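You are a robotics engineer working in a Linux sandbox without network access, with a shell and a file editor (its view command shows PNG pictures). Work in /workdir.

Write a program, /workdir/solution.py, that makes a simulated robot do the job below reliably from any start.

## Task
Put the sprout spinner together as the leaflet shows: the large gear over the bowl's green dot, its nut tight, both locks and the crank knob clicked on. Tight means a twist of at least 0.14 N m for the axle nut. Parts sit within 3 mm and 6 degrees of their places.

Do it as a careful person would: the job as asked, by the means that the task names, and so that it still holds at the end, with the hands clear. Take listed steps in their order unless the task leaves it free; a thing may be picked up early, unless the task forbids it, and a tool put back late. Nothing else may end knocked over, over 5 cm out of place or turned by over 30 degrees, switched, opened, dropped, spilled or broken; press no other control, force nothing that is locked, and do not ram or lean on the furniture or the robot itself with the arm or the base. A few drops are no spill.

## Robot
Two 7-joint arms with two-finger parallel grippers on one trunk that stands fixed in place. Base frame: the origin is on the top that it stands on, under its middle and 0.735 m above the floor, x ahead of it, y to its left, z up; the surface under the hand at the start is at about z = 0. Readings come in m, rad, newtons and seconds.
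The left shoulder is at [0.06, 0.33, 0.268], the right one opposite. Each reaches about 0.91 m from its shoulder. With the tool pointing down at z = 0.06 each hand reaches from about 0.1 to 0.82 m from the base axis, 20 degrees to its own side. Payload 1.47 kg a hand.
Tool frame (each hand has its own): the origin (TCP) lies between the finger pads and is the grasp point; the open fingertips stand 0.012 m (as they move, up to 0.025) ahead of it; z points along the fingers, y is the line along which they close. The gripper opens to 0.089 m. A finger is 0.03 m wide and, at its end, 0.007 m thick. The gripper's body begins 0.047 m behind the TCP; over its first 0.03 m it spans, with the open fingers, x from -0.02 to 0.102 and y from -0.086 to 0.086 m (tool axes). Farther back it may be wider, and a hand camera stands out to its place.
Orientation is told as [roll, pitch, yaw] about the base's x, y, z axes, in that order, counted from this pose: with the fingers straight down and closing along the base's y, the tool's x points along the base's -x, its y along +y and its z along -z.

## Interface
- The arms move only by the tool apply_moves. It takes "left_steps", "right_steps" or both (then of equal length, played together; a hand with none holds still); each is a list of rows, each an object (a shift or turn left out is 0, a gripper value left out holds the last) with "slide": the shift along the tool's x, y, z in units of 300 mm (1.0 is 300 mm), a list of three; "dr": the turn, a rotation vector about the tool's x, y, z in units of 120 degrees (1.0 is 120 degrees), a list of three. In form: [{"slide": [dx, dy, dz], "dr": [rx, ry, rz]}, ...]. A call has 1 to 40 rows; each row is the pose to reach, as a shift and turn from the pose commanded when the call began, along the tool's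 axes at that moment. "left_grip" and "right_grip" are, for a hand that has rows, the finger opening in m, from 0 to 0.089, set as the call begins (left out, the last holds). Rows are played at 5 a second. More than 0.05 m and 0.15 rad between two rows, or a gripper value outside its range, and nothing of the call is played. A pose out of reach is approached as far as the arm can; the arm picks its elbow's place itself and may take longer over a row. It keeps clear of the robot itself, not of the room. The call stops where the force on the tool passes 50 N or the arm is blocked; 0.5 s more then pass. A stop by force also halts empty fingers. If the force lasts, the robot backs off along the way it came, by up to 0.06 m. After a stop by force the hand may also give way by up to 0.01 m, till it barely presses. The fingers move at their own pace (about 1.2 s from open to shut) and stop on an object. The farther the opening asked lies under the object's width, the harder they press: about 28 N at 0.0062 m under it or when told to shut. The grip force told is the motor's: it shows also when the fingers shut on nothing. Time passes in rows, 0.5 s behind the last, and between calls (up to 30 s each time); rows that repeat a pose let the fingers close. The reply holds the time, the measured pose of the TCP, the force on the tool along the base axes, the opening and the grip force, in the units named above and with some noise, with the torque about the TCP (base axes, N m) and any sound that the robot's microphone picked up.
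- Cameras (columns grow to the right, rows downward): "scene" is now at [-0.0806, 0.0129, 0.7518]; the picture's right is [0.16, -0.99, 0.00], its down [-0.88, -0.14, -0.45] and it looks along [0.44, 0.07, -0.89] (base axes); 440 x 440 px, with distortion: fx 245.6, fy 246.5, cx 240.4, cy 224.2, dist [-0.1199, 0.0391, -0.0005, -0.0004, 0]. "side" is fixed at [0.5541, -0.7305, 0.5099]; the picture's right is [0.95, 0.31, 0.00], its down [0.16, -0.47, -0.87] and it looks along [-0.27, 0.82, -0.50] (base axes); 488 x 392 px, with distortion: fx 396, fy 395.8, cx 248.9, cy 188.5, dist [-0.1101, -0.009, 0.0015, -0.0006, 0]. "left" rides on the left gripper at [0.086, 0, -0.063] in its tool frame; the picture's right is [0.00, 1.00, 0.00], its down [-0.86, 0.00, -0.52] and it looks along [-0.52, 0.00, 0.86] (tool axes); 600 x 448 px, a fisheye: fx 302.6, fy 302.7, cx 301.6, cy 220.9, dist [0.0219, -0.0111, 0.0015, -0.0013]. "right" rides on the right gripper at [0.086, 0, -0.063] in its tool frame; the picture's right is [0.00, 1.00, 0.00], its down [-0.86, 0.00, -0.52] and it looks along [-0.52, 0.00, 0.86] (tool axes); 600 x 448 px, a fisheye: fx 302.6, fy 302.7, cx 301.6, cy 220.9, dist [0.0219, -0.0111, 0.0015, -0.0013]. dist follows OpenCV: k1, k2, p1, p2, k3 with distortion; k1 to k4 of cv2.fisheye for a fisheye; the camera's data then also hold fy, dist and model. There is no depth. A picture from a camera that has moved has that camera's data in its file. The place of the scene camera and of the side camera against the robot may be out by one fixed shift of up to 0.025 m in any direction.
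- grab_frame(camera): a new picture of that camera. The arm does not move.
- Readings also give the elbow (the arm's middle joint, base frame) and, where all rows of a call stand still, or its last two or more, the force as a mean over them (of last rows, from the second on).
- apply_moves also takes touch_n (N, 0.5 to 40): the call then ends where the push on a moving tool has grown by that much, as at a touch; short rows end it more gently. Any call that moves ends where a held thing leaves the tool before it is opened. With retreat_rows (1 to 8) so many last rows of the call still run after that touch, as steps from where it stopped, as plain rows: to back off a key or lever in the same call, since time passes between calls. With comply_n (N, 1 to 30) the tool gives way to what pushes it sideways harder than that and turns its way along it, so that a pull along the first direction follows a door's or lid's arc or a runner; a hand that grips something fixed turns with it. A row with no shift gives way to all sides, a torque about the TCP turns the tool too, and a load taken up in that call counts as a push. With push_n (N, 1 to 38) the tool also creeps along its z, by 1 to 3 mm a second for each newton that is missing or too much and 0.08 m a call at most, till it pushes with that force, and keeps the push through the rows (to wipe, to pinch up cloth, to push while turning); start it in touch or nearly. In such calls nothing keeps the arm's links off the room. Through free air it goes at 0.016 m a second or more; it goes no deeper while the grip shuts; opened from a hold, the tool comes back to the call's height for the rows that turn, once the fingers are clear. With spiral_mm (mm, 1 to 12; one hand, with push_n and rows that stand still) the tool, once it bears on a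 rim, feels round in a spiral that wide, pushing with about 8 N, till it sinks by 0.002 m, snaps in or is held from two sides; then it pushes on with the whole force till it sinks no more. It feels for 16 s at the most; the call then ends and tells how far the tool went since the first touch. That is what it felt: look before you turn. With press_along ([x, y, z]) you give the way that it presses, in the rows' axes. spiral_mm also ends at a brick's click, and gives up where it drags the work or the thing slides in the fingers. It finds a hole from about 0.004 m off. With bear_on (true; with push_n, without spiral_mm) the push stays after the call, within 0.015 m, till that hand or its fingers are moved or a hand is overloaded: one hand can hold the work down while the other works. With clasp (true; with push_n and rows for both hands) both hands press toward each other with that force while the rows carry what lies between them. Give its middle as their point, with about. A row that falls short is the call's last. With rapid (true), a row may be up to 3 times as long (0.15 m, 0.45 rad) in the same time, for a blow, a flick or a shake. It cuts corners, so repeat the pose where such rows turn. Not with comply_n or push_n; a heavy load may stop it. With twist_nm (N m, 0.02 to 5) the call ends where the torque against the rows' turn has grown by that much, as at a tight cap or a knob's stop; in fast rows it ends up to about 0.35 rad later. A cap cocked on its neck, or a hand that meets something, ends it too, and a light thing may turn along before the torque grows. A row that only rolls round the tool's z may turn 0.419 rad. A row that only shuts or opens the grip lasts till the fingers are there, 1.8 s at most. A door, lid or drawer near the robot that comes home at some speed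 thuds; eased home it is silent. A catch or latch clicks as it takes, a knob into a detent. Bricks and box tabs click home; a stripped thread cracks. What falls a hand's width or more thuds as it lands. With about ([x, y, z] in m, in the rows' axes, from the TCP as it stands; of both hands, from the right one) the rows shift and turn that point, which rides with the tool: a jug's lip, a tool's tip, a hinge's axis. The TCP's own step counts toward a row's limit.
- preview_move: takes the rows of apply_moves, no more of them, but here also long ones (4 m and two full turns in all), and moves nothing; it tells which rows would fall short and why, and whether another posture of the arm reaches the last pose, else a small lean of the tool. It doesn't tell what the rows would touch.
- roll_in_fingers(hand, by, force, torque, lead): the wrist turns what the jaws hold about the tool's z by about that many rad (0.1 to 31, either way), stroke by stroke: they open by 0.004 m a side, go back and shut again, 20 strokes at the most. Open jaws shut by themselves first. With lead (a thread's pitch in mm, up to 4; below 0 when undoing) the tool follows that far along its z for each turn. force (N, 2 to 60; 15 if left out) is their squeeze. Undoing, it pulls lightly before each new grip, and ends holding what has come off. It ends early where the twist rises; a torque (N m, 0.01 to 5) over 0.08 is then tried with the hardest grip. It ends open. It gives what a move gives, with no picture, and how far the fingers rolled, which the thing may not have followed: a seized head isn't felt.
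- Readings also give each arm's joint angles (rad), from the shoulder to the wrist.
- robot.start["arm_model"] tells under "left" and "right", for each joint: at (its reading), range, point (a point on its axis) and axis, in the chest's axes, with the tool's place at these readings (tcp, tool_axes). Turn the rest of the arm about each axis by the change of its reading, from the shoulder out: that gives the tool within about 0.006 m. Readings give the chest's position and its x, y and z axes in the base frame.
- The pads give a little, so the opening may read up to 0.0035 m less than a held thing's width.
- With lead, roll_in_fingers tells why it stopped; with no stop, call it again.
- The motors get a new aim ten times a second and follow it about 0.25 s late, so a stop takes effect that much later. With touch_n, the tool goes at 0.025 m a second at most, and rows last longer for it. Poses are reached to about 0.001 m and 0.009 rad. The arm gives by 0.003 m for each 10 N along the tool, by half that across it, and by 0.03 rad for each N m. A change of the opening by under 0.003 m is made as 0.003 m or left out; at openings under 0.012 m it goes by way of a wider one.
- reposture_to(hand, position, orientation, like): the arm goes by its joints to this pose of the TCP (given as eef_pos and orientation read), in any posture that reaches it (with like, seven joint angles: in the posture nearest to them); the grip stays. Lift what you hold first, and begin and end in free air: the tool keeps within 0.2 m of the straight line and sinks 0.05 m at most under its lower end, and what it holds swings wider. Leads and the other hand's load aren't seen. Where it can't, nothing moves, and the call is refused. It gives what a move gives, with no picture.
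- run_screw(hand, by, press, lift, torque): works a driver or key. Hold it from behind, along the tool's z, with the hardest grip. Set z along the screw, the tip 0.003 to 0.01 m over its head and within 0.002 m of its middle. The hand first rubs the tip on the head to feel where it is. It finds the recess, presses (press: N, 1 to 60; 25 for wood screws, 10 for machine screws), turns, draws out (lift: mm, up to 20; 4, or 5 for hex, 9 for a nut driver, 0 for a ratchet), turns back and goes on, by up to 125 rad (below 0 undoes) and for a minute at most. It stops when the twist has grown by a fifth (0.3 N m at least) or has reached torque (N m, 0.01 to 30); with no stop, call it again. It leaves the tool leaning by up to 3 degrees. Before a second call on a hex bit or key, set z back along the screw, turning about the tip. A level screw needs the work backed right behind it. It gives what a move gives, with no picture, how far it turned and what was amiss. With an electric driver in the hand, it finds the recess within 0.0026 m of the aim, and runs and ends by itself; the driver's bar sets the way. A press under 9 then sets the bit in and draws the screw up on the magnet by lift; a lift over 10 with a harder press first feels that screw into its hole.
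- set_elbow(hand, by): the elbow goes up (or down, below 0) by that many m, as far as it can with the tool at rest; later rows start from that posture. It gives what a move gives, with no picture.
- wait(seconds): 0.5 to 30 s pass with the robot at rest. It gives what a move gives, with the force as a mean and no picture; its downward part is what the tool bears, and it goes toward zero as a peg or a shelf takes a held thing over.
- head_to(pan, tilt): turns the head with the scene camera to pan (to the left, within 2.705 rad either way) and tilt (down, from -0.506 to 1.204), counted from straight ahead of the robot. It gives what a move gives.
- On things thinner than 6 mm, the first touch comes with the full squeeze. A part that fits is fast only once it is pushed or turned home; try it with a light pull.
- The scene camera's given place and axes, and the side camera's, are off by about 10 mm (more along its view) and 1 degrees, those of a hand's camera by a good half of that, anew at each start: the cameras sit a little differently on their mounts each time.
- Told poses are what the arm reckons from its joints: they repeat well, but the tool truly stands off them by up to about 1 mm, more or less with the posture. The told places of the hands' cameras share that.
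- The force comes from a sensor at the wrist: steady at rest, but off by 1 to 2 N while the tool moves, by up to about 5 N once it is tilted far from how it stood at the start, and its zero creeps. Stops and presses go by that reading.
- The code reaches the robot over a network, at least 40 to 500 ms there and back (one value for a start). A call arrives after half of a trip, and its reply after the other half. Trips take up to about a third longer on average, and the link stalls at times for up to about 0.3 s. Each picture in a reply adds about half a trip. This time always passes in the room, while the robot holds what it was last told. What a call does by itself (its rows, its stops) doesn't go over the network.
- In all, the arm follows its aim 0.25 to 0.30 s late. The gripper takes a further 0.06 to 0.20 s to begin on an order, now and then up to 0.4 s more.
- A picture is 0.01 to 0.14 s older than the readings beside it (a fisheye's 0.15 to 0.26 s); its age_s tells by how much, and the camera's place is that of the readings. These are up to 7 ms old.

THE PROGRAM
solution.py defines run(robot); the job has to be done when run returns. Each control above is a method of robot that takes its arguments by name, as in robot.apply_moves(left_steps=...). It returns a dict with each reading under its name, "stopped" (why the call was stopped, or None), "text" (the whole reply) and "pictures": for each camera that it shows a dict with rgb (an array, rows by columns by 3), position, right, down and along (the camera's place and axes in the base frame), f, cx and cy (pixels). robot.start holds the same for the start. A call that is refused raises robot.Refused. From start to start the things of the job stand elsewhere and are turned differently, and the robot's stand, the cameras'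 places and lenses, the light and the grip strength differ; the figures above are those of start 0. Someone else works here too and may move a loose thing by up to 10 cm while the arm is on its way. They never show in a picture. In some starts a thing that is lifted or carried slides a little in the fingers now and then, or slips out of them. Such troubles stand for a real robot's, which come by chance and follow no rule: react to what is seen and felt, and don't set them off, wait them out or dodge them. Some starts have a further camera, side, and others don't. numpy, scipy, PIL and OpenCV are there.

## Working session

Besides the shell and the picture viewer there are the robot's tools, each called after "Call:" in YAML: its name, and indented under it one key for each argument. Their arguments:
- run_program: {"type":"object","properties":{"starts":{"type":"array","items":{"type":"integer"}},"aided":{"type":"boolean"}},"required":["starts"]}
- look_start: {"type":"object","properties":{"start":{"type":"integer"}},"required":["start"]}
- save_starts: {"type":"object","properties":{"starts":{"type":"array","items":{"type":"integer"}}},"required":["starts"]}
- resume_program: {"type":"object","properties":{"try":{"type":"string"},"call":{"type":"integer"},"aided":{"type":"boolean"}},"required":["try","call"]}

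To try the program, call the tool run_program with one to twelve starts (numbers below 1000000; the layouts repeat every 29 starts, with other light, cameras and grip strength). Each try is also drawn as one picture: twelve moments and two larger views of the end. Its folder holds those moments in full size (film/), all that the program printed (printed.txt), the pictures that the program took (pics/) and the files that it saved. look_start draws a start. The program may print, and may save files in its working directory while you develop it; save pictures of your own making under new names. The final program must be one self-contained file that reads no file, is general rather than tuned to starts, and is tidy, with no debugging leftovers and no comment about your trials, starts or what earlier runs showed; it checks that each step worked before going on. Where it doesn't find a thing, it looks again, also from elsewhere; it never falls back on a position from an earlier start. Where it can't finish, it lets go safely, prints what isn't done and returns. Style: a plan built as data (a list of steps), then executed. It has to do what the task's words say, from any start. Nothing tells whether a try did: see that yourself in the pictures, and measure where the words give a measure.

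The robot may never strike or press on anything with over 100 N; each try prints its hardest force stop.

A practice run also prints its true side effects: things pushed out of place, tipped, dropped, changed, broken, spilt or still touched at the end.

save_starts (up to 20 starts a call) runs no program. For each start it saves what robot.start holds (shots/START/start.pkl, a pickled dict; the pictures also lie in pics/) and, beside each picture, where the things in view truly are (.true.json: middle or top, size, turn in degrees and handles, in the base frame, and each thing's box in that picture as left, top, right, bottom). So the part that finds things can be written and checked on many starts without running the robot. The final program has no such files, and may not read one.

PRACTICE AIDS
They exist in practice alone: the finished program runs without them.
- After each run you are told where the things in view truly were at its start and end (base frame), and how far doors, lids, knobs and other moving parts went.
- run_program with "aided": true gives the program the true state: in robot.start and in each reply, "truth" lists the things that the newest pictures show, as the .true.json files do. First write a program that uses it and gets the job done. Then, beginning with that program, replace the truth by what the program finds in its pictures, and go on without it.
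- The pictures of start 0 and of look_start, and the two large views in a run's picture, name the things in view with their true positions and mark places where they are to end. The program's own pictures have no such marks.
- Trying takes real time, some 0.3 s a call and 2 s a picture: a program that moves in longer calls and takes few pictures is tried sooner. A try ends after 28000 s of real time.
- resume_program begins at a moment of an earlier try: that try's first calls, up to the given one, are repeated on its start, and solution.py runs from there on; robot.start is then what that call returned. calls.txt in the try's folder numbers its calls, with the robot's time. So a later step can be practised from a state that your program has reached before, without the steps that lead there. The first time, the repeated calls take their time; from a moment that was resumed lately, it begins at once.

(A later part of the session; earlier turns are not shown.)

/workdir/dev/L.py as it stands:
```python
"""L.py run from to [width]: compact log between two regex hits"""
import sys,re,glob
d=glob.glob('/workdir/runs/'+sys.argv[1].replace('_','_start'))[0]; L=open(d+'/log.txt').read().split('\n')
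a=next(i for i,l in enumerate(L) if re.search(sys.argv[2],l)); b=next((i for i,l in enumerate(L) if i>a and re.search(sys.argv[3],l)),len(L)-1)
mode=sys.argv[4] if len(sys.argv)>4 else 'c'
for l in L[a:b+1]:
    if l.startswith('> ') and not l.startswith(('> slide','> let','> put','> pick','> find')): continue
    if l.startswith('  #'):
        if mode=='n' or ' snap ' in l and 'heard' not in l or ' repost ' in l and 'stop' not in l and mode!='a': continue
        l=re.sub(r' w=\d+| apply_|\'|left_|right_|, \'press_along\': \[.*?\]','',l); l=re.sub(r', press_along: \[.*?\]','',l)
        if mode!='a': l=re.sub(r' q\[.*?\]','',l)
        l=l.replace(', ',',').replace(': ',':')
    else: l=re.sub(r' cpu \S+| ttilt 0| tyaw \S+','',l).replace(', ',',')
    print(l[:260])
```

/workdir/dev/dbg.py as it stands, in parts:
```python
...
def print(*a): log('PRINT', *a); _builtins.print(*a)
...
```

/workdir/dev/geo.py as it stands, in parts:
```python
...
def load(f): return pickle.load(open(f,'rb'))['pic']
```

```bash
cd /workdir; cat dev/U.py | head -80; cat dev/dbg.py; python dev/U.py 022 8 9 10 11 12
```

```text
"""U.py batch [step...]: one line for each attempt at a step"""
import sys,re,glob
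steps=[int(a) for a in sys.argv[2:]] or range(3,13)
runs=sorted(glob.glob('/workdir/runs/'+sys.argv[1].replace('_','_start')+('' if '_' in sys.argv[1] else '_*')),key=lambda d:int(d.split('start')[-1]))
def err(l):
    m=re.search(r'ERR\[(.*?)\]',l); return '('+' '.join(f'{float(x):.1f}' for x in m[1].split(','))+')' if m else ''
for st in steps:
    for d in runs:
        t=open(d+'/log.txt').read(); m=re.search(rf'=== STEP {st} (.*?) call \d+ t=(\d+)\n(.*?)=== (?:STEP|END).*?t=(\d+)',t,re.S)
        if not m: continue
        o=[]; first=True; cur=''
        for l in m[3].split('\n'):
            if l.startswith('> '): cur=l.split()[1] if l.split()[1] in('slide_on','inspect','pick_up','let_go','find_spinner') else cur; first=first or cur=='inspect' and l.startswith('> inspect')
            if l.startswith('< locate') and 'TROUBLE' not in l: o.append('L'+err(l))
            elif l.startswith('< next_move') and 'TROUBLE' not in l: o.append(re.sub(r' \[.*| SEAT','',l.split(' ',4)[4]).replace('right','R').replace('left','L'))
            elif l.startswith('< check_hold'): o.append('H'+re.search(r'q (\S+)',l)[1][1:]+'/'+re.search(r'seen (\S+)',l)[1][1:]+err(l))
            elif l.startswith('< check_host'): o.append('S'+('' if 'True' in l else '!')+re.search(r'q (\S+)',l)[1][1:]+'/'+re.search(r'seen (\S+)',l)[1][1:]+err(l))
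            elif l.startswith('< slide_on') and 'TROUBLE' not in l: o.append('on'+l.split('short')[1].replace(', ',' ').replace(' off ',''))
            elif 'spiral_mm' in l: o.append('SPIRAL')
            elif 'heard' in l: o.append(re.search(r'heard: ?(\w+)',l)[1]+'@'+(re.search(r"push_n': (\d+)",l) or [0,'?'])[1])
            elif l.startswith('   refine') and cur=='inspect' and first: o.append('I'+re.search(r'q (\S+)',l)[1][1:]+err(l)); first=False
            elif l.startswith('PRINT') and 'together' not in l: o.append('!!'+l.split(': ',1)[-1][:60])
            elif 'TROUBLE' in l and 'travel' in l: o.append('~'+l.split('TROUBLE')[1][:50])
        print(f"{m[1].split()[0 if st not in (6,7,10,12) else 2][:5]} {d.split('start')[-1]} {int(m[4])-int(m[2])}s",' '.join(o))
# ---- practice only: tracing
_R = None
_NAMES = {'bowl': 'spinner bowl', 'basket': 'spinner basket', 'drive disc': 'drive disc', 'lid': 'spinner lid', 'small gear': 'small gear',
          'large gear': 'large gear', 'lock': 'lid lock', 'nut': 'axle nut', 'knob': 'black crank knob'}
_truth = {}
def _vs(thing, T=None):
    T = thing.pose if T is None else T
    mid = carry(T, thing.kind.middle); s = f'{thing.kind.name} mid{np.round(mid * 1000, 1).tolist()} tilt {tilt_of(T) / DEG:.1f} yaw {yaw_of(T) / DEG:.1f}'
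    c = [t for t in _truth.get('t', []) if t['name'].startswith(_NAMES.get(thing.kind.name, '?'))]
    if c:
        t = min(c, key=lambda t: length(np.array(t.get('centre', t.get('middle', [9, 9, 9]))) - mid))
        if 'centre' in t: s += f" ERR{np.round((carry(T, Z * (thing.kind.skin[:, 2].max() / 2)) - t['centre']) * 1000, 1).tolist()} ttilt {t.get('tilt', 0)} tyaw {t.get('yaw')}"
    return s
def _trace(name, after=None, owner=None):
    f = getattr(owner, name) if owner else globals()[name]
    def g(*a, **k):
        old = _R.tag; _R.tag = name if not owner else old; t0 = _time.process_time()
        if not owner: log(f'> {name}', *[x.kind.name for x in a if hasattr(x, 'kind')], *[x.name for x in a if isinstance(x, Arm)])
        try: r = f(*a, **k)
        except Trouble as e:
            log(f'< {name} TROUBLE {e}'); raise
        finally: _R.tag = old
        if after: log(f'< {name} cpu {_time.process_time() - t0:.1f}', after(r, *a, **k))
        return r
    if owner: setattr(owner, name, g)
    else: globals()[name] = g
    return g
def _grip(r, space, thing, seat):
    arm, tool, site = r; g = inverse(thing.pose) @ tool; k = thing.kind
    c = carry(inverse(g), np.array([*k.band.at, np.mean(k.band.z)]) * MM)
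    return (f"{arm.name} a{math.atan2(-(g[:3, 2] @ np.cross(g[:3, 1], Z)), -g[2, 2]) / DEG:.0f} u{c[0] * 1000:.0f} d{(fingertip(shut(k)) - c[2]) * 1000:.1f} "
            f"t{tilt_of(tool @ spin(X, math.pi)) / DEG:.0f} " + ('SEAT' if site is seat else f'RELAY{tilt_of(site.pose) / DEG:.0f} {np.round(place_of(site.pose), 3).tolist()}'))
_fits = []
_fit0 = fit
def fit(*a, **k):
    r = _fit0(*a, **k); _fits.append(r); del _fits[:-3]; return r
def _last(): return f'q {_fits[-1].quality:.2f} seen {_fits[-1].share_seen:.2f}'
_refine0 = refine
def refine(kind, T, views, leeway, **k):
    r = _refine0(kind, T, views, leeway, **k)
    if _R.tag in ('inspect', 'find_spinner', 'find_crank_pin'): log(f'   refine q {r.quality:.2f} seen {r.share_seen:.2f}', _vs(Thing(kind, r.pose)))
    return r
_hold0 = check_hold
def check_hold(space, arm, view):
    h0 = arm.hold; _hold0(space, arm, view); d = untwist(inverse(h0) @ _fits[-1].pose @ inverse(arm.load.pose) @ arm.hold)
    log('< check_hold', _last(), 'change', np.round(np.r_[d[:3] * 1000, d[3:] / DEG], 1).tolist(), _vs(arm.load))
_snap0 = Workspace.snap
def _snap(space, arm):
    _R.state = lambda: {'parts': [(t.kind.name, t.pose) for t in space.parts], 'mounted': [space.parts.index(t) for t in space.mounted],
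                        'boards': [(b.kind.solids[0].core, b.pose) for b in space.boards],
                        'loads': [(space.parts.index(a.load) if a.load else None, a.hold) for a in space.arms]}
    return _snap0(space, arm)
Workspace.snap = _snap
_trace('chart_table', lambda r, space: ''.join('\n     ' + _vs(t) for t in space.parts))
_trace('calibrate', lambda r, space, arm, bowl: f'{np.round(untwist(arm.camera.mount) * 1000, 1).tolist()}')
_trace('locate', lambda r, space, thing: _vs(thing))
_trace('best_nearby', lambda r, space, thing, views: f'q {r.quality:.2f} ' + _vs(thing, r.pose))
_trace('next_move', _grip)
_trace('pick_up', lambda r, space, thing, arm, tool: _last() + ' ' + _vs(thing))
_trace('check_host', lambda r, space, host, view: f'{r} ' + _last() + ' ' + _vs(host, _fits[-1].pose))
_trace('inspect', lambda r, space, thing, seat: _vs(thing))
_trace('slide_on', lambda r, arm, seat, target: f'short {(arm.load.pose[2, 3] - target[2, 3]) * 1000:.1f} off {np.round(place_of(arm.load.pose - target)[:2] * 1000, 1).tolist()}')
for _n in ('put_down', 'carry_to', 'let_go', 'find_spinner', 'find_open_end', 'photograph_table'): _trace(_n)
_trace('travel', owner=Workspace)
_carry_out0 = carry_out
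class _P(_pickle.Pickler):
    def persistent_id(self, o):
        if isinstance(o, Kind) and o.name != 'board': return o.name
        if isinstance(o, Recorder): return 'robot'
class _U(_pickle.Unpickler):
    def persistent_load(self, i): return _R if i == 'robot' else next(k for k in (*PARTS, POLE, FLANGE) if k.name == i)
    def find_class(self, m, n): return globals()[n] if n in ('Workspace', 'Link', 'Arm', 'Chain', 'Camera', 'Thing', 'Kind', 'Solid', 'Room', 'View') else super().find_class(m, n)
def carry_out(space, step):
    i = PLAN.index(step); log(f'=== STEP {i} {step.text} call {_R.n} t={space.link.reading["time"]:.0f}'); _R.tag = step.action.__name__
    if i >= 3:
        try:
            keep = space.overview, space.link.reading, space.room.field
            space.overview, space.link.reading, space.room.field = [], {k: v for k, v in keep[1].items() if k != 'pictures'}, None
            _P(open(f'step{i}.pkl', 'wb')).dump(space)
        except Exception as e: log('checkpoint failed', e)
        space.overview, space.link.reading, space.room.field = keep
    return _carry_out0(space, step)
def print(*a): log('PRINT', *a); _builtins.print(*a)
_run0 = run
def run(robot):
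    global _R, PLAN
    import sys, types, traceback
    m = types.ModuleType(__name__); m.__dict__.update(globals()); sys.modules.setdefault(__name__, m)
    _R = Recorder(robot); _R.on_truth = lambda t: _truth.update(t=t)
    _pickle.dump(robot.start, open('start.pkl', 'wb'))
    try:
        if 'RESUME' not in globals(): return _run0(_R)
        space = _U(open(RESUME[0], 'rb')).load(); space.link.reading = robot.start
        space.room.field = (ndimage.distance_transform_edt(space.room.heights[..., None] <= np.arange(0, TALLEST + 0.2, CELL)) - 0.5) * CELL
        for step in PLAN[RESUME[1]:RESUME[2]]:
            if not carry_out(space, step): return print('not done')
    except Exception:
        log(traceback.format_exc()); _builtins.print(traceback.format_exc(limit=-3))
    finally: log(f'=== END t={_R.last["time"]:.0f} wall {_time.time() - _R.t0:.0f}')
small 0 117s L(-0.8 -1.1 -2.9) R a15 u3 d4.0 t16 !!the fingers did not shut on the small gear as they should L(1.7 2.8 -0.5) R a-15 u-5 d4.5 t15 H.17/.54(-1.9 1.4 -0.3) S.52/.80(1.3 0.2 0.0) on 0.2[-1.5 0.9] I.59(0.3 0.2 -1.4)
small 1 85s L(0.5 -0.7 -0.5) R a-30 u7 d2.5 t30 H.44/.60(-1.7 0.3 -0.2) S.58/.76(-0.3 -1.3 0.1) on 0.1[0.3 0.6] I.63(-0.4 -0.8 -0.6)
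small 3 132s L(-1.3 1.4 -1.4) L a60 u-12 d3.0 t39 RELAY0 H.31/.53(-0.9 -0.8 -2.4) L(-0.7 0.2 -0.5) L a15 u5 d4.5 t15 H.38/.55(0.1 -0.7 -0.2) S.58/.74(-0.4 -0.8 -0.0) on -0.4[0.9 -0.6] I.55(-0.2 -0.6 -0.2)
small 7 230s L(-0.1 0.6 -0.1) L a-30 u-1 d2.5 t2 H.33/.51(-1.5 -1.1 2.3) S.64/.84(2.2 1.1 0.2) SPIRAL !!the small gear stops 3 mm short of its seat H.31/.50(0.4 -0.1 0.9) L(1.9 0.5 2.5) L a-45 u-1 d-0.0 t45 H.32/.56(-1.7 -1.3 3.4) S.46/.76(2.5 0.4 0.2) SPIRAL !!the small gear stops 17 mm short of its seat thud@? ~ the small gear slipped out of the fingers
small 12 128s L(-0.4 -0.1 -0.5) L a-30 u7 d2.5 t30 !!no arm gets to where it is needed H.31/.50(-0.1 1.2 1.1) L(0.6 -0.7 -0.5) L a-30 u7 d2.5 t30 H.00/.00(-0.8 0.6 0.4) S.42/.70(-2.0 1.0 0.1) on 0.6[0.1 0.8] I.60(0.4 0.8 -0.6)
large 0 70s L(1.0 1.2 -0.5) L a-0 u0 d1.0 t0 H.21/.66(-0.6 0.1 -0.3) S.66/.51(-1.2 -1.4 -0.1) on -0.1[0.3 0.2] I.60(-0.0 -0.3 -1.3)
large 1 69s L(-0.2 -0.9 -0.5) R a-30 u13 d1.5 t30 H.19/.91(-0.8 0.4 -0.7) S.60/.62(0.4 -0.6 0.1) on -0.3[-0.4 0.8] I.65(-0.1 0.4 -1.1)
large 3 68s L(-1.1 1.3 -0.9) R a38 u-13 d1.0 t27 H.51/.74(-1.5 1.0 -0.9) S.66/.29(-0.7 1.5 0.1) on -0.9[0.1 0.1] I.42(-1.1 1.4 -0.6)
large 12 73s L(0.9 -0.3 -0.5) L a-23 u12 d1.0 t22 H.27/.52(0.4 1.5 -0.2) S.45/.35(-1.4 3.5 0.2) on -0.1[1.2 -0.7] I.64(-0.5 0.9 -0.9)
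nut 0 267s L(-1.4 -2.5 -4.2) R a-0 u0 d11.5 t2 !!the nut is no longer where it was L(-0.3 -0.3 -0.0) R a0 u-0 d11.5 t0 H.29/.47(0.1 0.8 -1.3) S.55/.68(-0.1 -0.0 0.0) on -1.6[0.3 0.7] I.65(0.2 0.4 -1.2)
nut 1 254s L(-0.0 -1.4 -0.0) R a-30 u-0 d7.0 t30 RELAY0 H.39/.09(0.2 -0.4 0.7) L(-0.4 -0.9 -0.0) R a-0 u0 d11.5 t0 H.23/.39(1.5 -0.1 -0.7) S.72/.58(-0.9 -0.9 -0.1) on -0.6[0.7 0.7] I.71(0.4 0.1 -0.8)
nut 3 291s L(-0.2 1.0 -0.0) R a-30 u0 d7.0 t30 RELAY0 H.32/.52(-1.0 0.2 0.1) L(0.3 -0.2 -0.0) L a-0 u0 d11.5 t0 H.33/.57(-0.8 -0.1 -0.6) S.63/.55(-1.0 -0.0 -0.1) on -0.7[-0.0 -0.4] I.64(-0.6 0.1 -1.1)
nut 12 217s L(-1.0 0.2 -0.0) L a-0 u-0 d11.5 t0 H.26/.59(0.6 0.6 -0.2) S.62/.60(-0.9 2.4 0.2) on 0.2[0.5 -0.6] I.58(-1.2 0.6 -0.5)
find 0 5s 
find 1 6s 
find 3 14s 
find 12 3s 
knob 0 128s L(-0.3 0.5 -0.5) R a-120 u9 d4.0 t30 RELAY90 H.22/.49(-0.0 -1.2 -0.5) L(-0.0 0.2 -0.5) R a-45 u-9 d3.0 t45 H.00/.00(0.4 -0.3 -0.0) S!.19/.66(-1.2 -1.5 -0.8) on -3.5[0.6 0.4] snap@21 I.33(0.3 0.5 3.2)
knob 1 98s L(0.3 -1.5 -0.5) R a60 u9 d4.0 t30 H.49/.48(0.2 -0.3 -2.9) S!.19/.45(0.8 2.6 -0.9) SPIRAL on -6.4[0.3 -2.2] snap@16 I.35(-1.4 0.7 2.0)
knob 3 84s L(-0.8 0.7 0.5) R a-45 u-9 d3.0 t45 H.47/.56(0.7 0.2 -0.4) S.60/.83(-0.7 -0.3 -0.7) on -4.4[0.2 -0.0] snap@16 I.43(-0.6 -0.5 1.7)
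knob 12 328s L(0.9 -0.4 -0.5) L a-75 u-3 d3.5 t15 H.69/.39(-0.6 -0.2 0.1) S!.12/.72(-0.6 0.5 -0.9) on -4.0[-0.3 -0.0] !!the knob does not click L(-0.2 -0.6 0.4) L a15 u10 d11.5 t16 H.15/.40(-1.4 -0.7 0.1) S.28/.80(-1.4 3.2 -0.9) on -5.1[-0.2 -0.2] !!the knob does not click L(-1.0 -0.0 -0.9) L a-15 u-10 d11.5 t16 H.30/.36(-0.8 -0.8 -0.5) S.32/.78(-1.8 3.6 -0.9) on -6.2[-0.2 0.7] !!the knob does not click L(0.5 0.4 0.6) L a-15 u-10 d11.5 t20 H.52/.34(0.2 1.2 -0.8) S!.22/.78(-2.5 5.3 -0.9) on -5.4[-0.3 0.7] !!the knob does not click L(-0.1 2.5 0.2) L a-15 u-10 d11.5 t14 !!the knob is no longer where it was !!click the knob onto the crank pin
```

```bash
cd /workdir; python dev/L.py 022_12 "STEP 12" "does not click" c | cut -c1-260 | head -70; ls runs/022_start12 | grep -v '^v0' | head -30
```

```text
=== STEP 12 click the knob onto the crank pin call 406 t=857
< best_nearby q 0.71 knob mid[355.2,-137.8,19.5] tilt 90.0 yaw 6.2 ERR[1.2,-0.8,-0.5] ttilt 90
< best_nearby q 0.64 knob mid[354.9,-137.4,19.5] tilt 90.0 yaw 6.1 ERR[0.9,-0.4,-0.5] ttilt 90
< locate knob mid[354.9,-137.4,19.5] tilt 90.0 yaw 6.1 ERR[0.9,-0.4,-0.5] ttilt 90
< next_move left a-75 u-3 d3.5 t15 SEAT
> pick_up knob left
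  #414 t=873.4 {steps:1,grip:0.031} p[367.3,-133.9,87.3] F[0.4,-0.7,0.1] M[0.1,0.05,-0.04] gap 30.8
  #417 t=881.1 {steps:12,touch_n:6} p[370.3,-134.9,53.0] F[0.7,-0.9,-0.2] M[0.12,0.1,-0.04] gap 30.8
  #418 t=883.4 {steps:8,touch_n:6} p[367.9,-135.5,41.2] F[0.5,-0.6,-0.2] M[0.07,0.05,-0.02] gap 30.8
  #419 t=884.4 {steps:2} p[368.0,-135.5,41.3] F[0.3,-0.6,0.1] M[0.08,0.01,-0.03] gap 30.8
  #420 t=885.5 {steps:2} p[367.3,-136.0,41.4] F[0.3,-1.3,-0.1] M[0.18,0.04,-0.06] gap 30.8
  #421 t=886.9 {steps:1,grip:0.0} p[367.2,-136.0,41.3] F[0.6,-1.3,-0.1] M[0.17,0.07,-0.07] gap 18.6
  #422 t=889.9 {steps:12,touch_n:12} p[367.5,-135.8,91.5] F[0.6,-0.4,-0.3] M[0.06,0.09,-0.02] gap 18.6
< pick_up q 0.78 seen 1.00 knob mid[354.7,-137.0,69.6] tilt 90.0 yaw 5.7 ERR[0.7,-0.0,49.6] ttilt 90
< check_hold q 0.69 seen 0.39 change [-0.2,0.0,1.0,-0.0,0.6,0.0] knob mid[246.4,339.8,178.1] tilt 0.6 yaw -76.5 ERR[-0.6,-0.2,0.1]
< check_host False q 0.12 seen 0.72 large gear mid[238.4,315.5,96.6] tilt 0.0 yaw 73.2 ERR[-0.6,0.5,-0.9]
> find_spinner
   refine q 0.66 seen 0.68 lid mid[288.0,313.2,100.1] tilt 0.2 yaw 87.1 ERR[0.0,0.2,0.1]
> slide_on knob left
  #436 t=916.3 {steps:10,touch_n:6} p[242.8,362.7,148.2] F[0.9,-0.9,-0.4] M[-0.01,0.0,-0.1] gap 18.6
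  #437 t=917.3 {steps:2} p[242.7,362.9,149.0] F[0.8,-1.2,-0.3] M[0.02,0.01,-0.09] gap 18.6
  #438 t=918.3 {steps:2} p[243.1,362.7,148.1] F[0.7,-1.3,-0.5] M[0.0,0.0,-0.05] gap 18.6
  #439 t=921.8 {steps:14,touch_n:3} p[242.9,362.7,135.3] F[0.7,-0.7,-0.7] M[-0.05,0.0,-0.06] gap 18.6
  #440 t=923.6 {steps:6,push_n:3.5} p[242.6,362.7,132.7] F[0.6,-0.8,3.6] M[-0.12,0.01,-0.08] gap 18.6
  #441 t=925.5 {steps:6,push_n:3.5} p[242.6,362.7,132.7] F[0.7,-0.8,3.6] M[-0.11,0.0,-0.08] gap 18.6
< slide_on short -4.0 off [-0.3,-0.0]
  #442 t=927.3 {steps:6,push_n:11.5} p[242.6,362.9,132.6] F[0.3,-1.0,11.7] M[-0.23,0.02,-0.07] gap 18.6
  #443 t=929.1 {steps:6,push_n:16.5} p[242.6,363.0,132.5] F[0.3,-0.7,15.9] M[-0.3,0.04,-0.09] gap 18.6
  #444 t=931.0 {steps:6,push_n:20.5} p[242.7,362.7,132.3] F[0.3,-1.3,19.3] M[-0.36,-0.01,-0.08] gap 18.6
> let_go left
  #445 t=932.7 {steps:1,grip:0.031} p[242.7,362.8,132.3] F[0.9,-0.9,-0.6] M[-0.05,0.0,-0.09] gap 30.8
  #446 t=936.3 {steps:15,touch_n:12} p[232.6,424.6,143.9] F[0.7,-1.1,-0.7] M[-0.06,-0.01,-0.07] gap 30.8
  #447 t=938.0 {steps:1,grip:0.0888} p[232.6,424.7,143.9] F[0.5,-1.2,-0.6] M[-0.04,-0.01,-0.03] gap 88.5
  #449 t=942.3 {steps:1,grip:0.0} p[246.3,341.1,202.3] F[0.3,-0.9,0.1] M[0.14,0.04,0.0] gap 0.0
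  #450 t=946.9 {steps:21,touch_n:3} p[247.0,340.8,166.9] F[0.8,-1.0,0.5] M[0.17,0.13,-0.02] gap 0.0 stopped in row 20 (left hand):the force on the tool changed by as much as was asked; the commanded pose now lies on the rows line,as far along as the tool got
  #451 t=948.7 {steps:6,push_n:18.1} p[248.2,341.5,167.0] F[-4.0,-0.8,17.4] M[0.13,0.24,-0.01] gap 0.0
  #452 t=950.5 {steps:6,push_n:25.1} p[249.0,341.3,167.3] F[-5.4,-0.6,25.4] M[0.18,0.35,0.0] gap 0.0
  #453 t=952.4 {steps:6,push_n:33.1} p[249.6,341.5,167.2] F[-7.4,-0.1,33.3] M[0.17,0.37,-0.01] gap 0.0
  #454 t=953.4 {steps:2} p[242.4,340.8,183.7] F[0.7,-0.7,-0.4] M[0.1,0.1,0.0] gap 0.0
  #455 t=955.5 {steps:1,grip:0.0888} p[242.6,340.8,184.9] F[1.1,-0.5,-0.6] M[0.07,0.16,0.0] gap 88.9
PRINT click the knob onto the crank pin: the knob does not click
calls.pkl
calls.txt
film
film.png
log.txt
pics
printed.txt
solution.py
start.pkl
step10.pkl
step11.pkl
step12.pkl
step3.pkl
step4.pkl
step5.pkl
step6.pkl
step7.pkl
step8.pkl
step9.pkl
```

```bash
cd /workdir; cat dev/rec.py; cat dev/L.py; cat dev/E.py
```

```text
import pickle as _pickle, time as _time, os as _os, builtins as _builtins
_log = open('log.txt', 'w', buffering=1)
def log(*a): _builtins.print(*a, file=_log)


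class Recorder:
    """Practice only: logs every call and keeps every picture with the readings beside it."""
    def __init__(self, robot):
        self.robot, self.Refused, self.start, self.n = robot, robot.Refused, robot.start, 0
        self.last, self.tag, self.shots, self.t0 = robot.start, '', 0, _time.time()
        self.calls = open('calls.pkl', 'wb')
    def __getattr__(self, name):
        def call(**k):
            short = {a: (len(v) if a.endswith('steps') else np.round(v, 4).tolist() if not isinstance(v, (str, bool)) else v) for a, v in k.items() if a not in ('position', 'orientation', 'like')}
            self.n += 1
            try: r = getattr(self.robot, name)(**k)
            except self.Refused as e:
                log(f'  #{self.n} REFUSED', name, short, e); _pickle.dump((self.n, name, k, str(e)), self.calls); self.calls.flush(); raise
            _pickle.dump((self.n, name, k, {a: v for a, v in r.items() if a != 'pictures'}), self.calls); self.calls.flush()
            if name == 'grab_frame':
                if r.get('truth'): self.on_truth(r['truth'])
                self.shots += 1
                _pickle.dump({'pic': r['pictures'][k['camera']], 'cam': k['camera'], 'truth': r.get('truth'), 'tag': self.tag, 'state': self.state(),
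                              'read': {a: v for a, v in self.last.items() if a not in ('pictures', 'arm_model')}}, open(f'v{self.n:04d}.pkl', 'wb'))
                log(f'  #{self.n} snap {k["camera"]} {self.tag}')
            elif name == 'preview_move':
                if 'every row' not in r['text']: log(f'  #{self.n} preview', short, r['text'][:400].replace('\n', ' | '))
            else:
                self.last = r; h = k.get('hand') or ('left' if 'left_steps' in k else 'right')
                known = ('time', 'chest', 'head pan', 'left_', 'right_', 'stops so far', 'left joints allow', 'right joints allow')
                extra = [l for l in r['text'].split('\n') if not l.startswith(known)]
                f = lambda a, s=1, d=1: np.round(np.array(r[h + '_' + a]) * s, d).tolist()
                log(f'  #{self.n} t={r["time"]:.1f} w={_time.time() - self.t0:.0f} {name[:6]} {short} p{f("eef_pos", 1000)} F{f("contact_force")} M{f("moment", 1, 2)} gap {f("finger_gap", 1000)} q{f("joint angles", 1, 2)}', *extra)
            return r
        return call
"""L.py run from to [width]: compact log between two regex hits"""
import sys,re,glob
d=glob.glob('/workdir/runs/'+sys.argv[1].replace('_','_start'))[0]; L=open(d+'/log.txt').read().split('\n')
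a=next(i for i,l in enumerate(L) if re.search(sys.argv[2],l)); b=next((i for i,l in enumerate(L) if i>a and re.search(sys.argv[3],l)),len(L)-1)
mode=sys.argv[4] if len(sys.argv)>4 else 'c'
for l in L[a:b+1]:
    if l.startswith('> ') and not l.startswith(('> slide','> let','> put','> pick','> find')): continue
    if l.startswith('  #'):
        if mode=='n' or ' snap ' in l and 'heard' not in l or ' repost ' in l and 'stop' not in l and mode!='a': continue
        l=re.sub(r' w=\d+| apply_|\'|left_|right_|, \'press_along\': \[.*?\]','',l); l=re.sub(r', press_along: \[.*?\]','',l)
        if mode!='a': l=re.sub(r' q\[.*?\]','',l)
        l=l.replace(', ',',').replace(': ',':')
    else: l=re.sub(r' cpu \S+| ttilt 0| tyaw \S+','',l).replace(', ',',')
    print(l[:260])
"""Replay of runs made with dbg.py."""
from D import *
import re as _re
BY={k.name:k for k in PARTS}
TN={'bowl': 'spinner bowl', 'basket': 'spinner basket', 'drive disc': 'drive disc', 'lid': 'spinner lid', 'small gear': 'small gear','large gear': 'large gear', 'lock': 'lid lock', 'nut': 'axle nut', 'knob': 'black crank knob'}
class Try:
    def __init__(s,name):
        d=s.dir=glob.glob('/workdir/runs/'+name.replace('_','_start'))[0]; s.name=name
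        s.st=pickle.load(open(d+'/start.pkl' if os.path.exists(d+'/start.pkl') else f'/workdir/shots/{name.split("_")[1]}/start.pkl','rb'))
        s.w=w=Workspace(FakeRobot(s.st)); s.arms={a.name:a for a in w.arms}; s.log=open(d+'/log.txt').read(); s.cache={}
        s.calls=[(int(n),c,t.strip()) for n,c,t in _re.findall(r'#(\d+) snap (\w+) ?(.*)',s.log)]
        for h,a in s.arms.items(): View(s.st['pictures'][h],a.camera,w.start_balls).learn_cast(WORK_STRIP)
        for h,m in _re.findall(r'> calibrate (?:bowl )?(\w+)(?:(?!> calibrate).)*?< calibrate cpu \S+ (\[.*?\])',s.log,_re.S): s.arms[h].camera.mount=twist(np.array(eval(m))/1000)
        s.survey=s.views('photograph_table')[:5]
        for v in s.survey: v.learn_cast(WORK_STRIP)
        w.overview=s.survey
    def view(s,k):
        if k not in s.cache:
            x=pickle.load(open(f'{s.dir}/v{k:04d}.pkl','rb')); s.w.link.reading=x['read']; a=s.arms[x['cam']]; v=View(x['pic'],a.camera,s.w.robot_balls())
            v.truth,v.tag,v.cam,v.k,v.tool,v.state=x['truth'],x['tag'],x['cam'],k,a.tool,x.get('state'); s.cache[k]=v
        return s.cache[k]
    def views(s,tag,cam=None): return [s.view(k) for k,c,t in s.calls if t.startswith(tag) and cam in (None,c)]
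    def restore(s,v):
        """Puts the workspace into the state that it had when the view was taken."""
        st=v.state; w=s.w; w.parts=[Thing(BY[k],T) for k,T in st['parts']]; w.mounted=[w.parts[i] for i in st['mounted']]
        w.boards=[Thing(Kind('board','board',(rod(0,10,.5,core=c),)),T) for c,T in st['boards']]
        w.link.reading=pickle.load(open(f'{s.dir}/v{v.k:04d}.pkl','rb'))['read']
        for a,(i,h) in zip(w.arms,st['loads']): a.load,a.hold=(w.parts[i] if i is not None else None),h
        return w
def true_of(v,kind,near=np.zeros(3)):
    c=[t for t in v.truth or [] if t['name']==TN[kind.name]]; return min(c,key=lambda t:length(t['centre']-near)) if c else None
def true_pose(v,kind,near=np.zeros(3)):
    t=true_of(v,kind,near); return pose(turn(Z,t['yaw']*DEG),[*t['centre'][:2],t['foot_top_z'][0]])
def cmap(v,name): return cv2.cvtColor(np.uint8(255*v.colour(name)*(.5+.5*v.seen)),cv2.COLOR_GRAY2BGR)
```

```bash
cd /workdir; cat > dev/T.py <<'E'
"""T.py run name from to: true pose of a thing over the views"""
import sys,glob,pickle,numpy as np
d=glob.glob('/workdir/runs/'+sys.argv[1].replace('_','_start'))[0]; a,b=int(sys.argv[3]),int(sys.argv[4]); last=None
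for f in sorted(glob.glob(d+'/v*.pkl')):
    k=int(f[-8:-4])
    if a<=k<=b:
        x=pickle.load(open(f,'rb'))
        s=[(np.round(np.array(t['centre'])*1000,1).tolist(),t.get('tilt',0),t.get('yaw'),np.round(np.array(t.get('foot_top_z',[0]))*1000,1).tolist()) for t in x['truth'] or [] if sys.argv[2] in t['name']]
        if s!=last: print(k,x['tag'],s)
        last=s
E
python dev/T.py 022_12 knob 420 600; grep -n "heard" runs/022_start12/log.txt | cut -c1-60,200-400; grep -c . runs/022_start12/calls.txt;  grep -n "heard" runs/022_start0/log.txt | sed 's/ q\[.*\]//' | cut -c1-260
```

```text
427 mount [([247.0, 340.0, 178.0], 0, 94.0, [156.0, 200.0])]
431 find_spinner [([471.0, 442.0, 335.0], 74, 2.0, [319.0, 352.0])]
457 locate [([247.0, 342.0, 120.0], 0, 90.0, [98.0, 142.0])]
470 mount [([248.0, 342.0, 177.0], 0, 96.0, [155.0, 199.0])]
494 locate [([248.0, 343.0, 120.0], 0, 97.0, [98.0, 142.0])]
507 mount [([247.0, 342.0, 178.0], 1, 104.0, [156.0, 201.0])]
531 locate [([249.0, 343.0, 120.0], 0, 104.0, [98.0, 142.0])]
546 mount [([247.0, 341.0, 177.0], 4, 120.0, [154.0, 200.0])]
549 find_spinner [([461.0, 433.0, 335.0], 19, 116.0, [310.0, 360.0])]
574 locate [([249.0, 342.0, 120.0], 0, 119.0, [98.0, 142.0])]
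314:  #183 t=307.5 w=664 apply_ {'left_steps': 6, 'push_n': -0.03, 0.83, -2.67] heard: snap
422:  #247 t=422.5 w=920 apply_ {'left_steps': 6, 'push_n': .09, 0.27, -0.03, 2.48, 0.71, 1.61, -2.9] the left tool went since the first touch: [-0.0003, 0.0007, -0.0109] heard: snap stopped in row 6 (left hand): it sank and bears again, or is held from two sid
584
316:  #182 t=325.0 w=612 apply_ {'right_steps': 6, 'push_n': 9.8, 'press_along': [0.2571, 0.0019, 0.9664], 'spiral_mm': 4} p[276.4, -11.8, 121.1] F[-0.4, -0.6, 1.5] M[0.02, -0.11, 0.02] gap 17.6 heard: snap stopped in row 6 (right hand): it sank and bears agai
377:  #216 t=385.7 w=748 apply_ {'left_steps': 6, 'push_n': 16.4, 'press_along': [0.5463, -0.0025, 0.8376]} p[317.7, 162.2, 124.6] F[-5.6, 3.9, 15.2] M[0.01, -0.19, 0.05] gap 17.6 heard: snap
758:  #450 t=973.8 w=2038 apply_ {'right_steps': 6, 'push_n': 21.2, 'press_along': [0.7153, 0.0049, 0.6988]} p[249.8, 44.3, 140.3] F[-4.5, -4.6, 20.5] M[0.26, 0.3, 0.11] gap 18.8 heard: snap
```

```bash
cd /workdir; python dev/T.py 022_12 "large" 400 600; python dev/T.py 022_12 "nut" 400 600; python dev/T.py 022_12 "lid" 400 600 | tail -3; echo; python dev/T.py 022_0 "large" 420 600; python dev/T.py 022_0 "knob" 440 600;  python dev/L.py 022_0 "slide_on knob" "END" c | cut -c1-200 | head -24
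```

```text
400 inspect [([239.0, 315.0, 101.0], 0, 98.0, [90.0, 111.0])]
457 locate [([239.0, 315.0, 101.0], 0, 99.0, [90.0, 111.0])]
494 locate [([240.0, 315.0, 101.0], 0, 99.0, [90.0, 111.0])]
531 locate [([241.0, 316.0, 101.0], 0, 98.0, [90.0, 111.0])]
400 inspect [([240.0, 315.0, 118.0], 0, 125.0, [105.0, 130.0])]
574 locate [([241.0, 316.0, 118.0], 0, 125.0, [105.0, 130.0])]
457 locate [([288.0, 313.0, 100.0], 0, -93.0, [86.0, 115.0]), ([283.0, 221.0, 101.0], 0, -162.0, [91.0, 111.0]), ([293.0, 405.0, 101.0], 0, -42.0, [91.0, 111.0])]
531 locate [([288.0, 313.0, 100.0], 0, -93.0, [86.0, 115.0]), ([283.0, 221.0, 101.0], 0, -162.0, [91.0, 111.0]), ([293.0, 405.0, 101.0], 0, -43.0, [91.0, 111.0])]
574 locate [([289.0, 313.0, 100.0], 0, -93.0, [86.0, 115.0]), ([283.0, 221.0, 101.0], 0, -162.0, [91.0, 111.0]), ([294.0, 405.0, 101.0], 0, -43.0, [91.0, 111.0])]

423 pick_up [([246.0, 85.0, 101.0], 0, -113.0, [90.0, 111.0])]
456 inspect [([247.0, 86.0, 101.0], 0, -113.0, [90.0, 111.0])]
456 inspect [([236.0, 62.0, 120.0], 0, -60.0, [98.0, 142.0])]
> slide_on knob right
  #442 t=956.9 {steps:2} p[248.4,43.9,197.6] F[0.0,-0.7,0.3] M[0.04,-0.03,-0.04] gap 18.8
  #443 t=958.0 {steps:2} p[248.7,43.5,197.5] F[0.0,-0.4,0.2] M[0.02,-0.02,-0.03] gap 18.8
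  #444 t=960.7 {steps:10,touch_n:6} p[248.4,43.5,157.2] F[0.1,-0.4,0.2] M[0.02,-0.02,-0.01] gap 18.8
  #445 t=964.2 {steps:14,touch_n:3} p[248.9,43.7,144.5] F[0.2,-0.5,0.8] M[-0.02,-0.04,-0.01] gap 18.8
  #446 t=966.1 {steps:6,push_n:4.2} p[249.2,44.0,141.7] F[-0.9,-1.0,4.2] M[0.07,0.02,-0.01] gap 18.8
  #447 t=968.0 {steps:6,push_n:4.2} p[249.2,44.0,141.7] F[-0.7,-1.4,4.4] M[0.09,0.03,-0.02] gap 18.8
< slide_on short -3.5 off [0.6,0.4]
  #448 t=969.9 {steps:6,push_n:12.2} p[249.7,44.5,141.4] F[-2.4,-2.3,13.3] M[0.17,0.19,0.03] gap 18.8
  #449 t=971.8 {steps:6,push_n:17.2} p[250.1,44.4,141.4] F[-3.4,-3.1,15.9] M[0.19,0.24,0.03] gap 18.8
  #450 t=973.8 {steps:6,push_n:21.2} p[249.8,44.3,140.3] F[-4.5,-4.6,20.5] M[0.26,0.3,0.11] gap 18.8 heard:snap
> let_go right
  #451 t=975.9 {steps:1,grip:0.031} p[249.9,44.1,140.3] F[-0.2,-0.3,0.5] M[-0.02,-0.06,-0.03] gap 30.8
  #452 t=979.4 {steps:14,touch_n:12} p[276.7,7.1,177.4] F[0.2,-0.7,0.3] M[0.05,0.01,-0.02] gap 30.8
  #453 t=981.1 {steps:1,grip:0.0888} p[276.4,7.1,177.2] F[0.2,-0.4,0.3] M[0.02,0.0,0.0] gap 88.8
   refine q 0.33 seen 0.80 knob mid[236.3,62.5,123.2] tilt 0.5 yaw 127.1 ERR[0.3,0.5,3.2]
   refine q 0.32 seen 0.80 knob mid[236.3,61.8,125.8] tilt 3.5 yaw 127.2 ERR[0.3,-0.2,5.8]
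   refine q 0.23 seen 0.71 knob mid[235.4,61.0,134.2] tilt 3.7 yaw 127.2 ERR[-0.6,-1.0,14.2]
   refine q 0.25 seen 0.71 knob mid[235.5,61.0,137.2] tilt 3.8 yaw 127.2 ERR[-0.5,-1.0,17.2]
   refine q 0.27 seen 0.70 knob mid[235.4,61.1,140.1] tilt 4.2 yaw 127.4 ERR[-0.6,-0.9,20.1]
< inspect knob mid[236.4,62.3,124.0] tilt 0.0 yaw 127.1 ERR[0.4,0.3,4.0]
PRINT The spinner is put together.
=== END t=992 wall 2077
```

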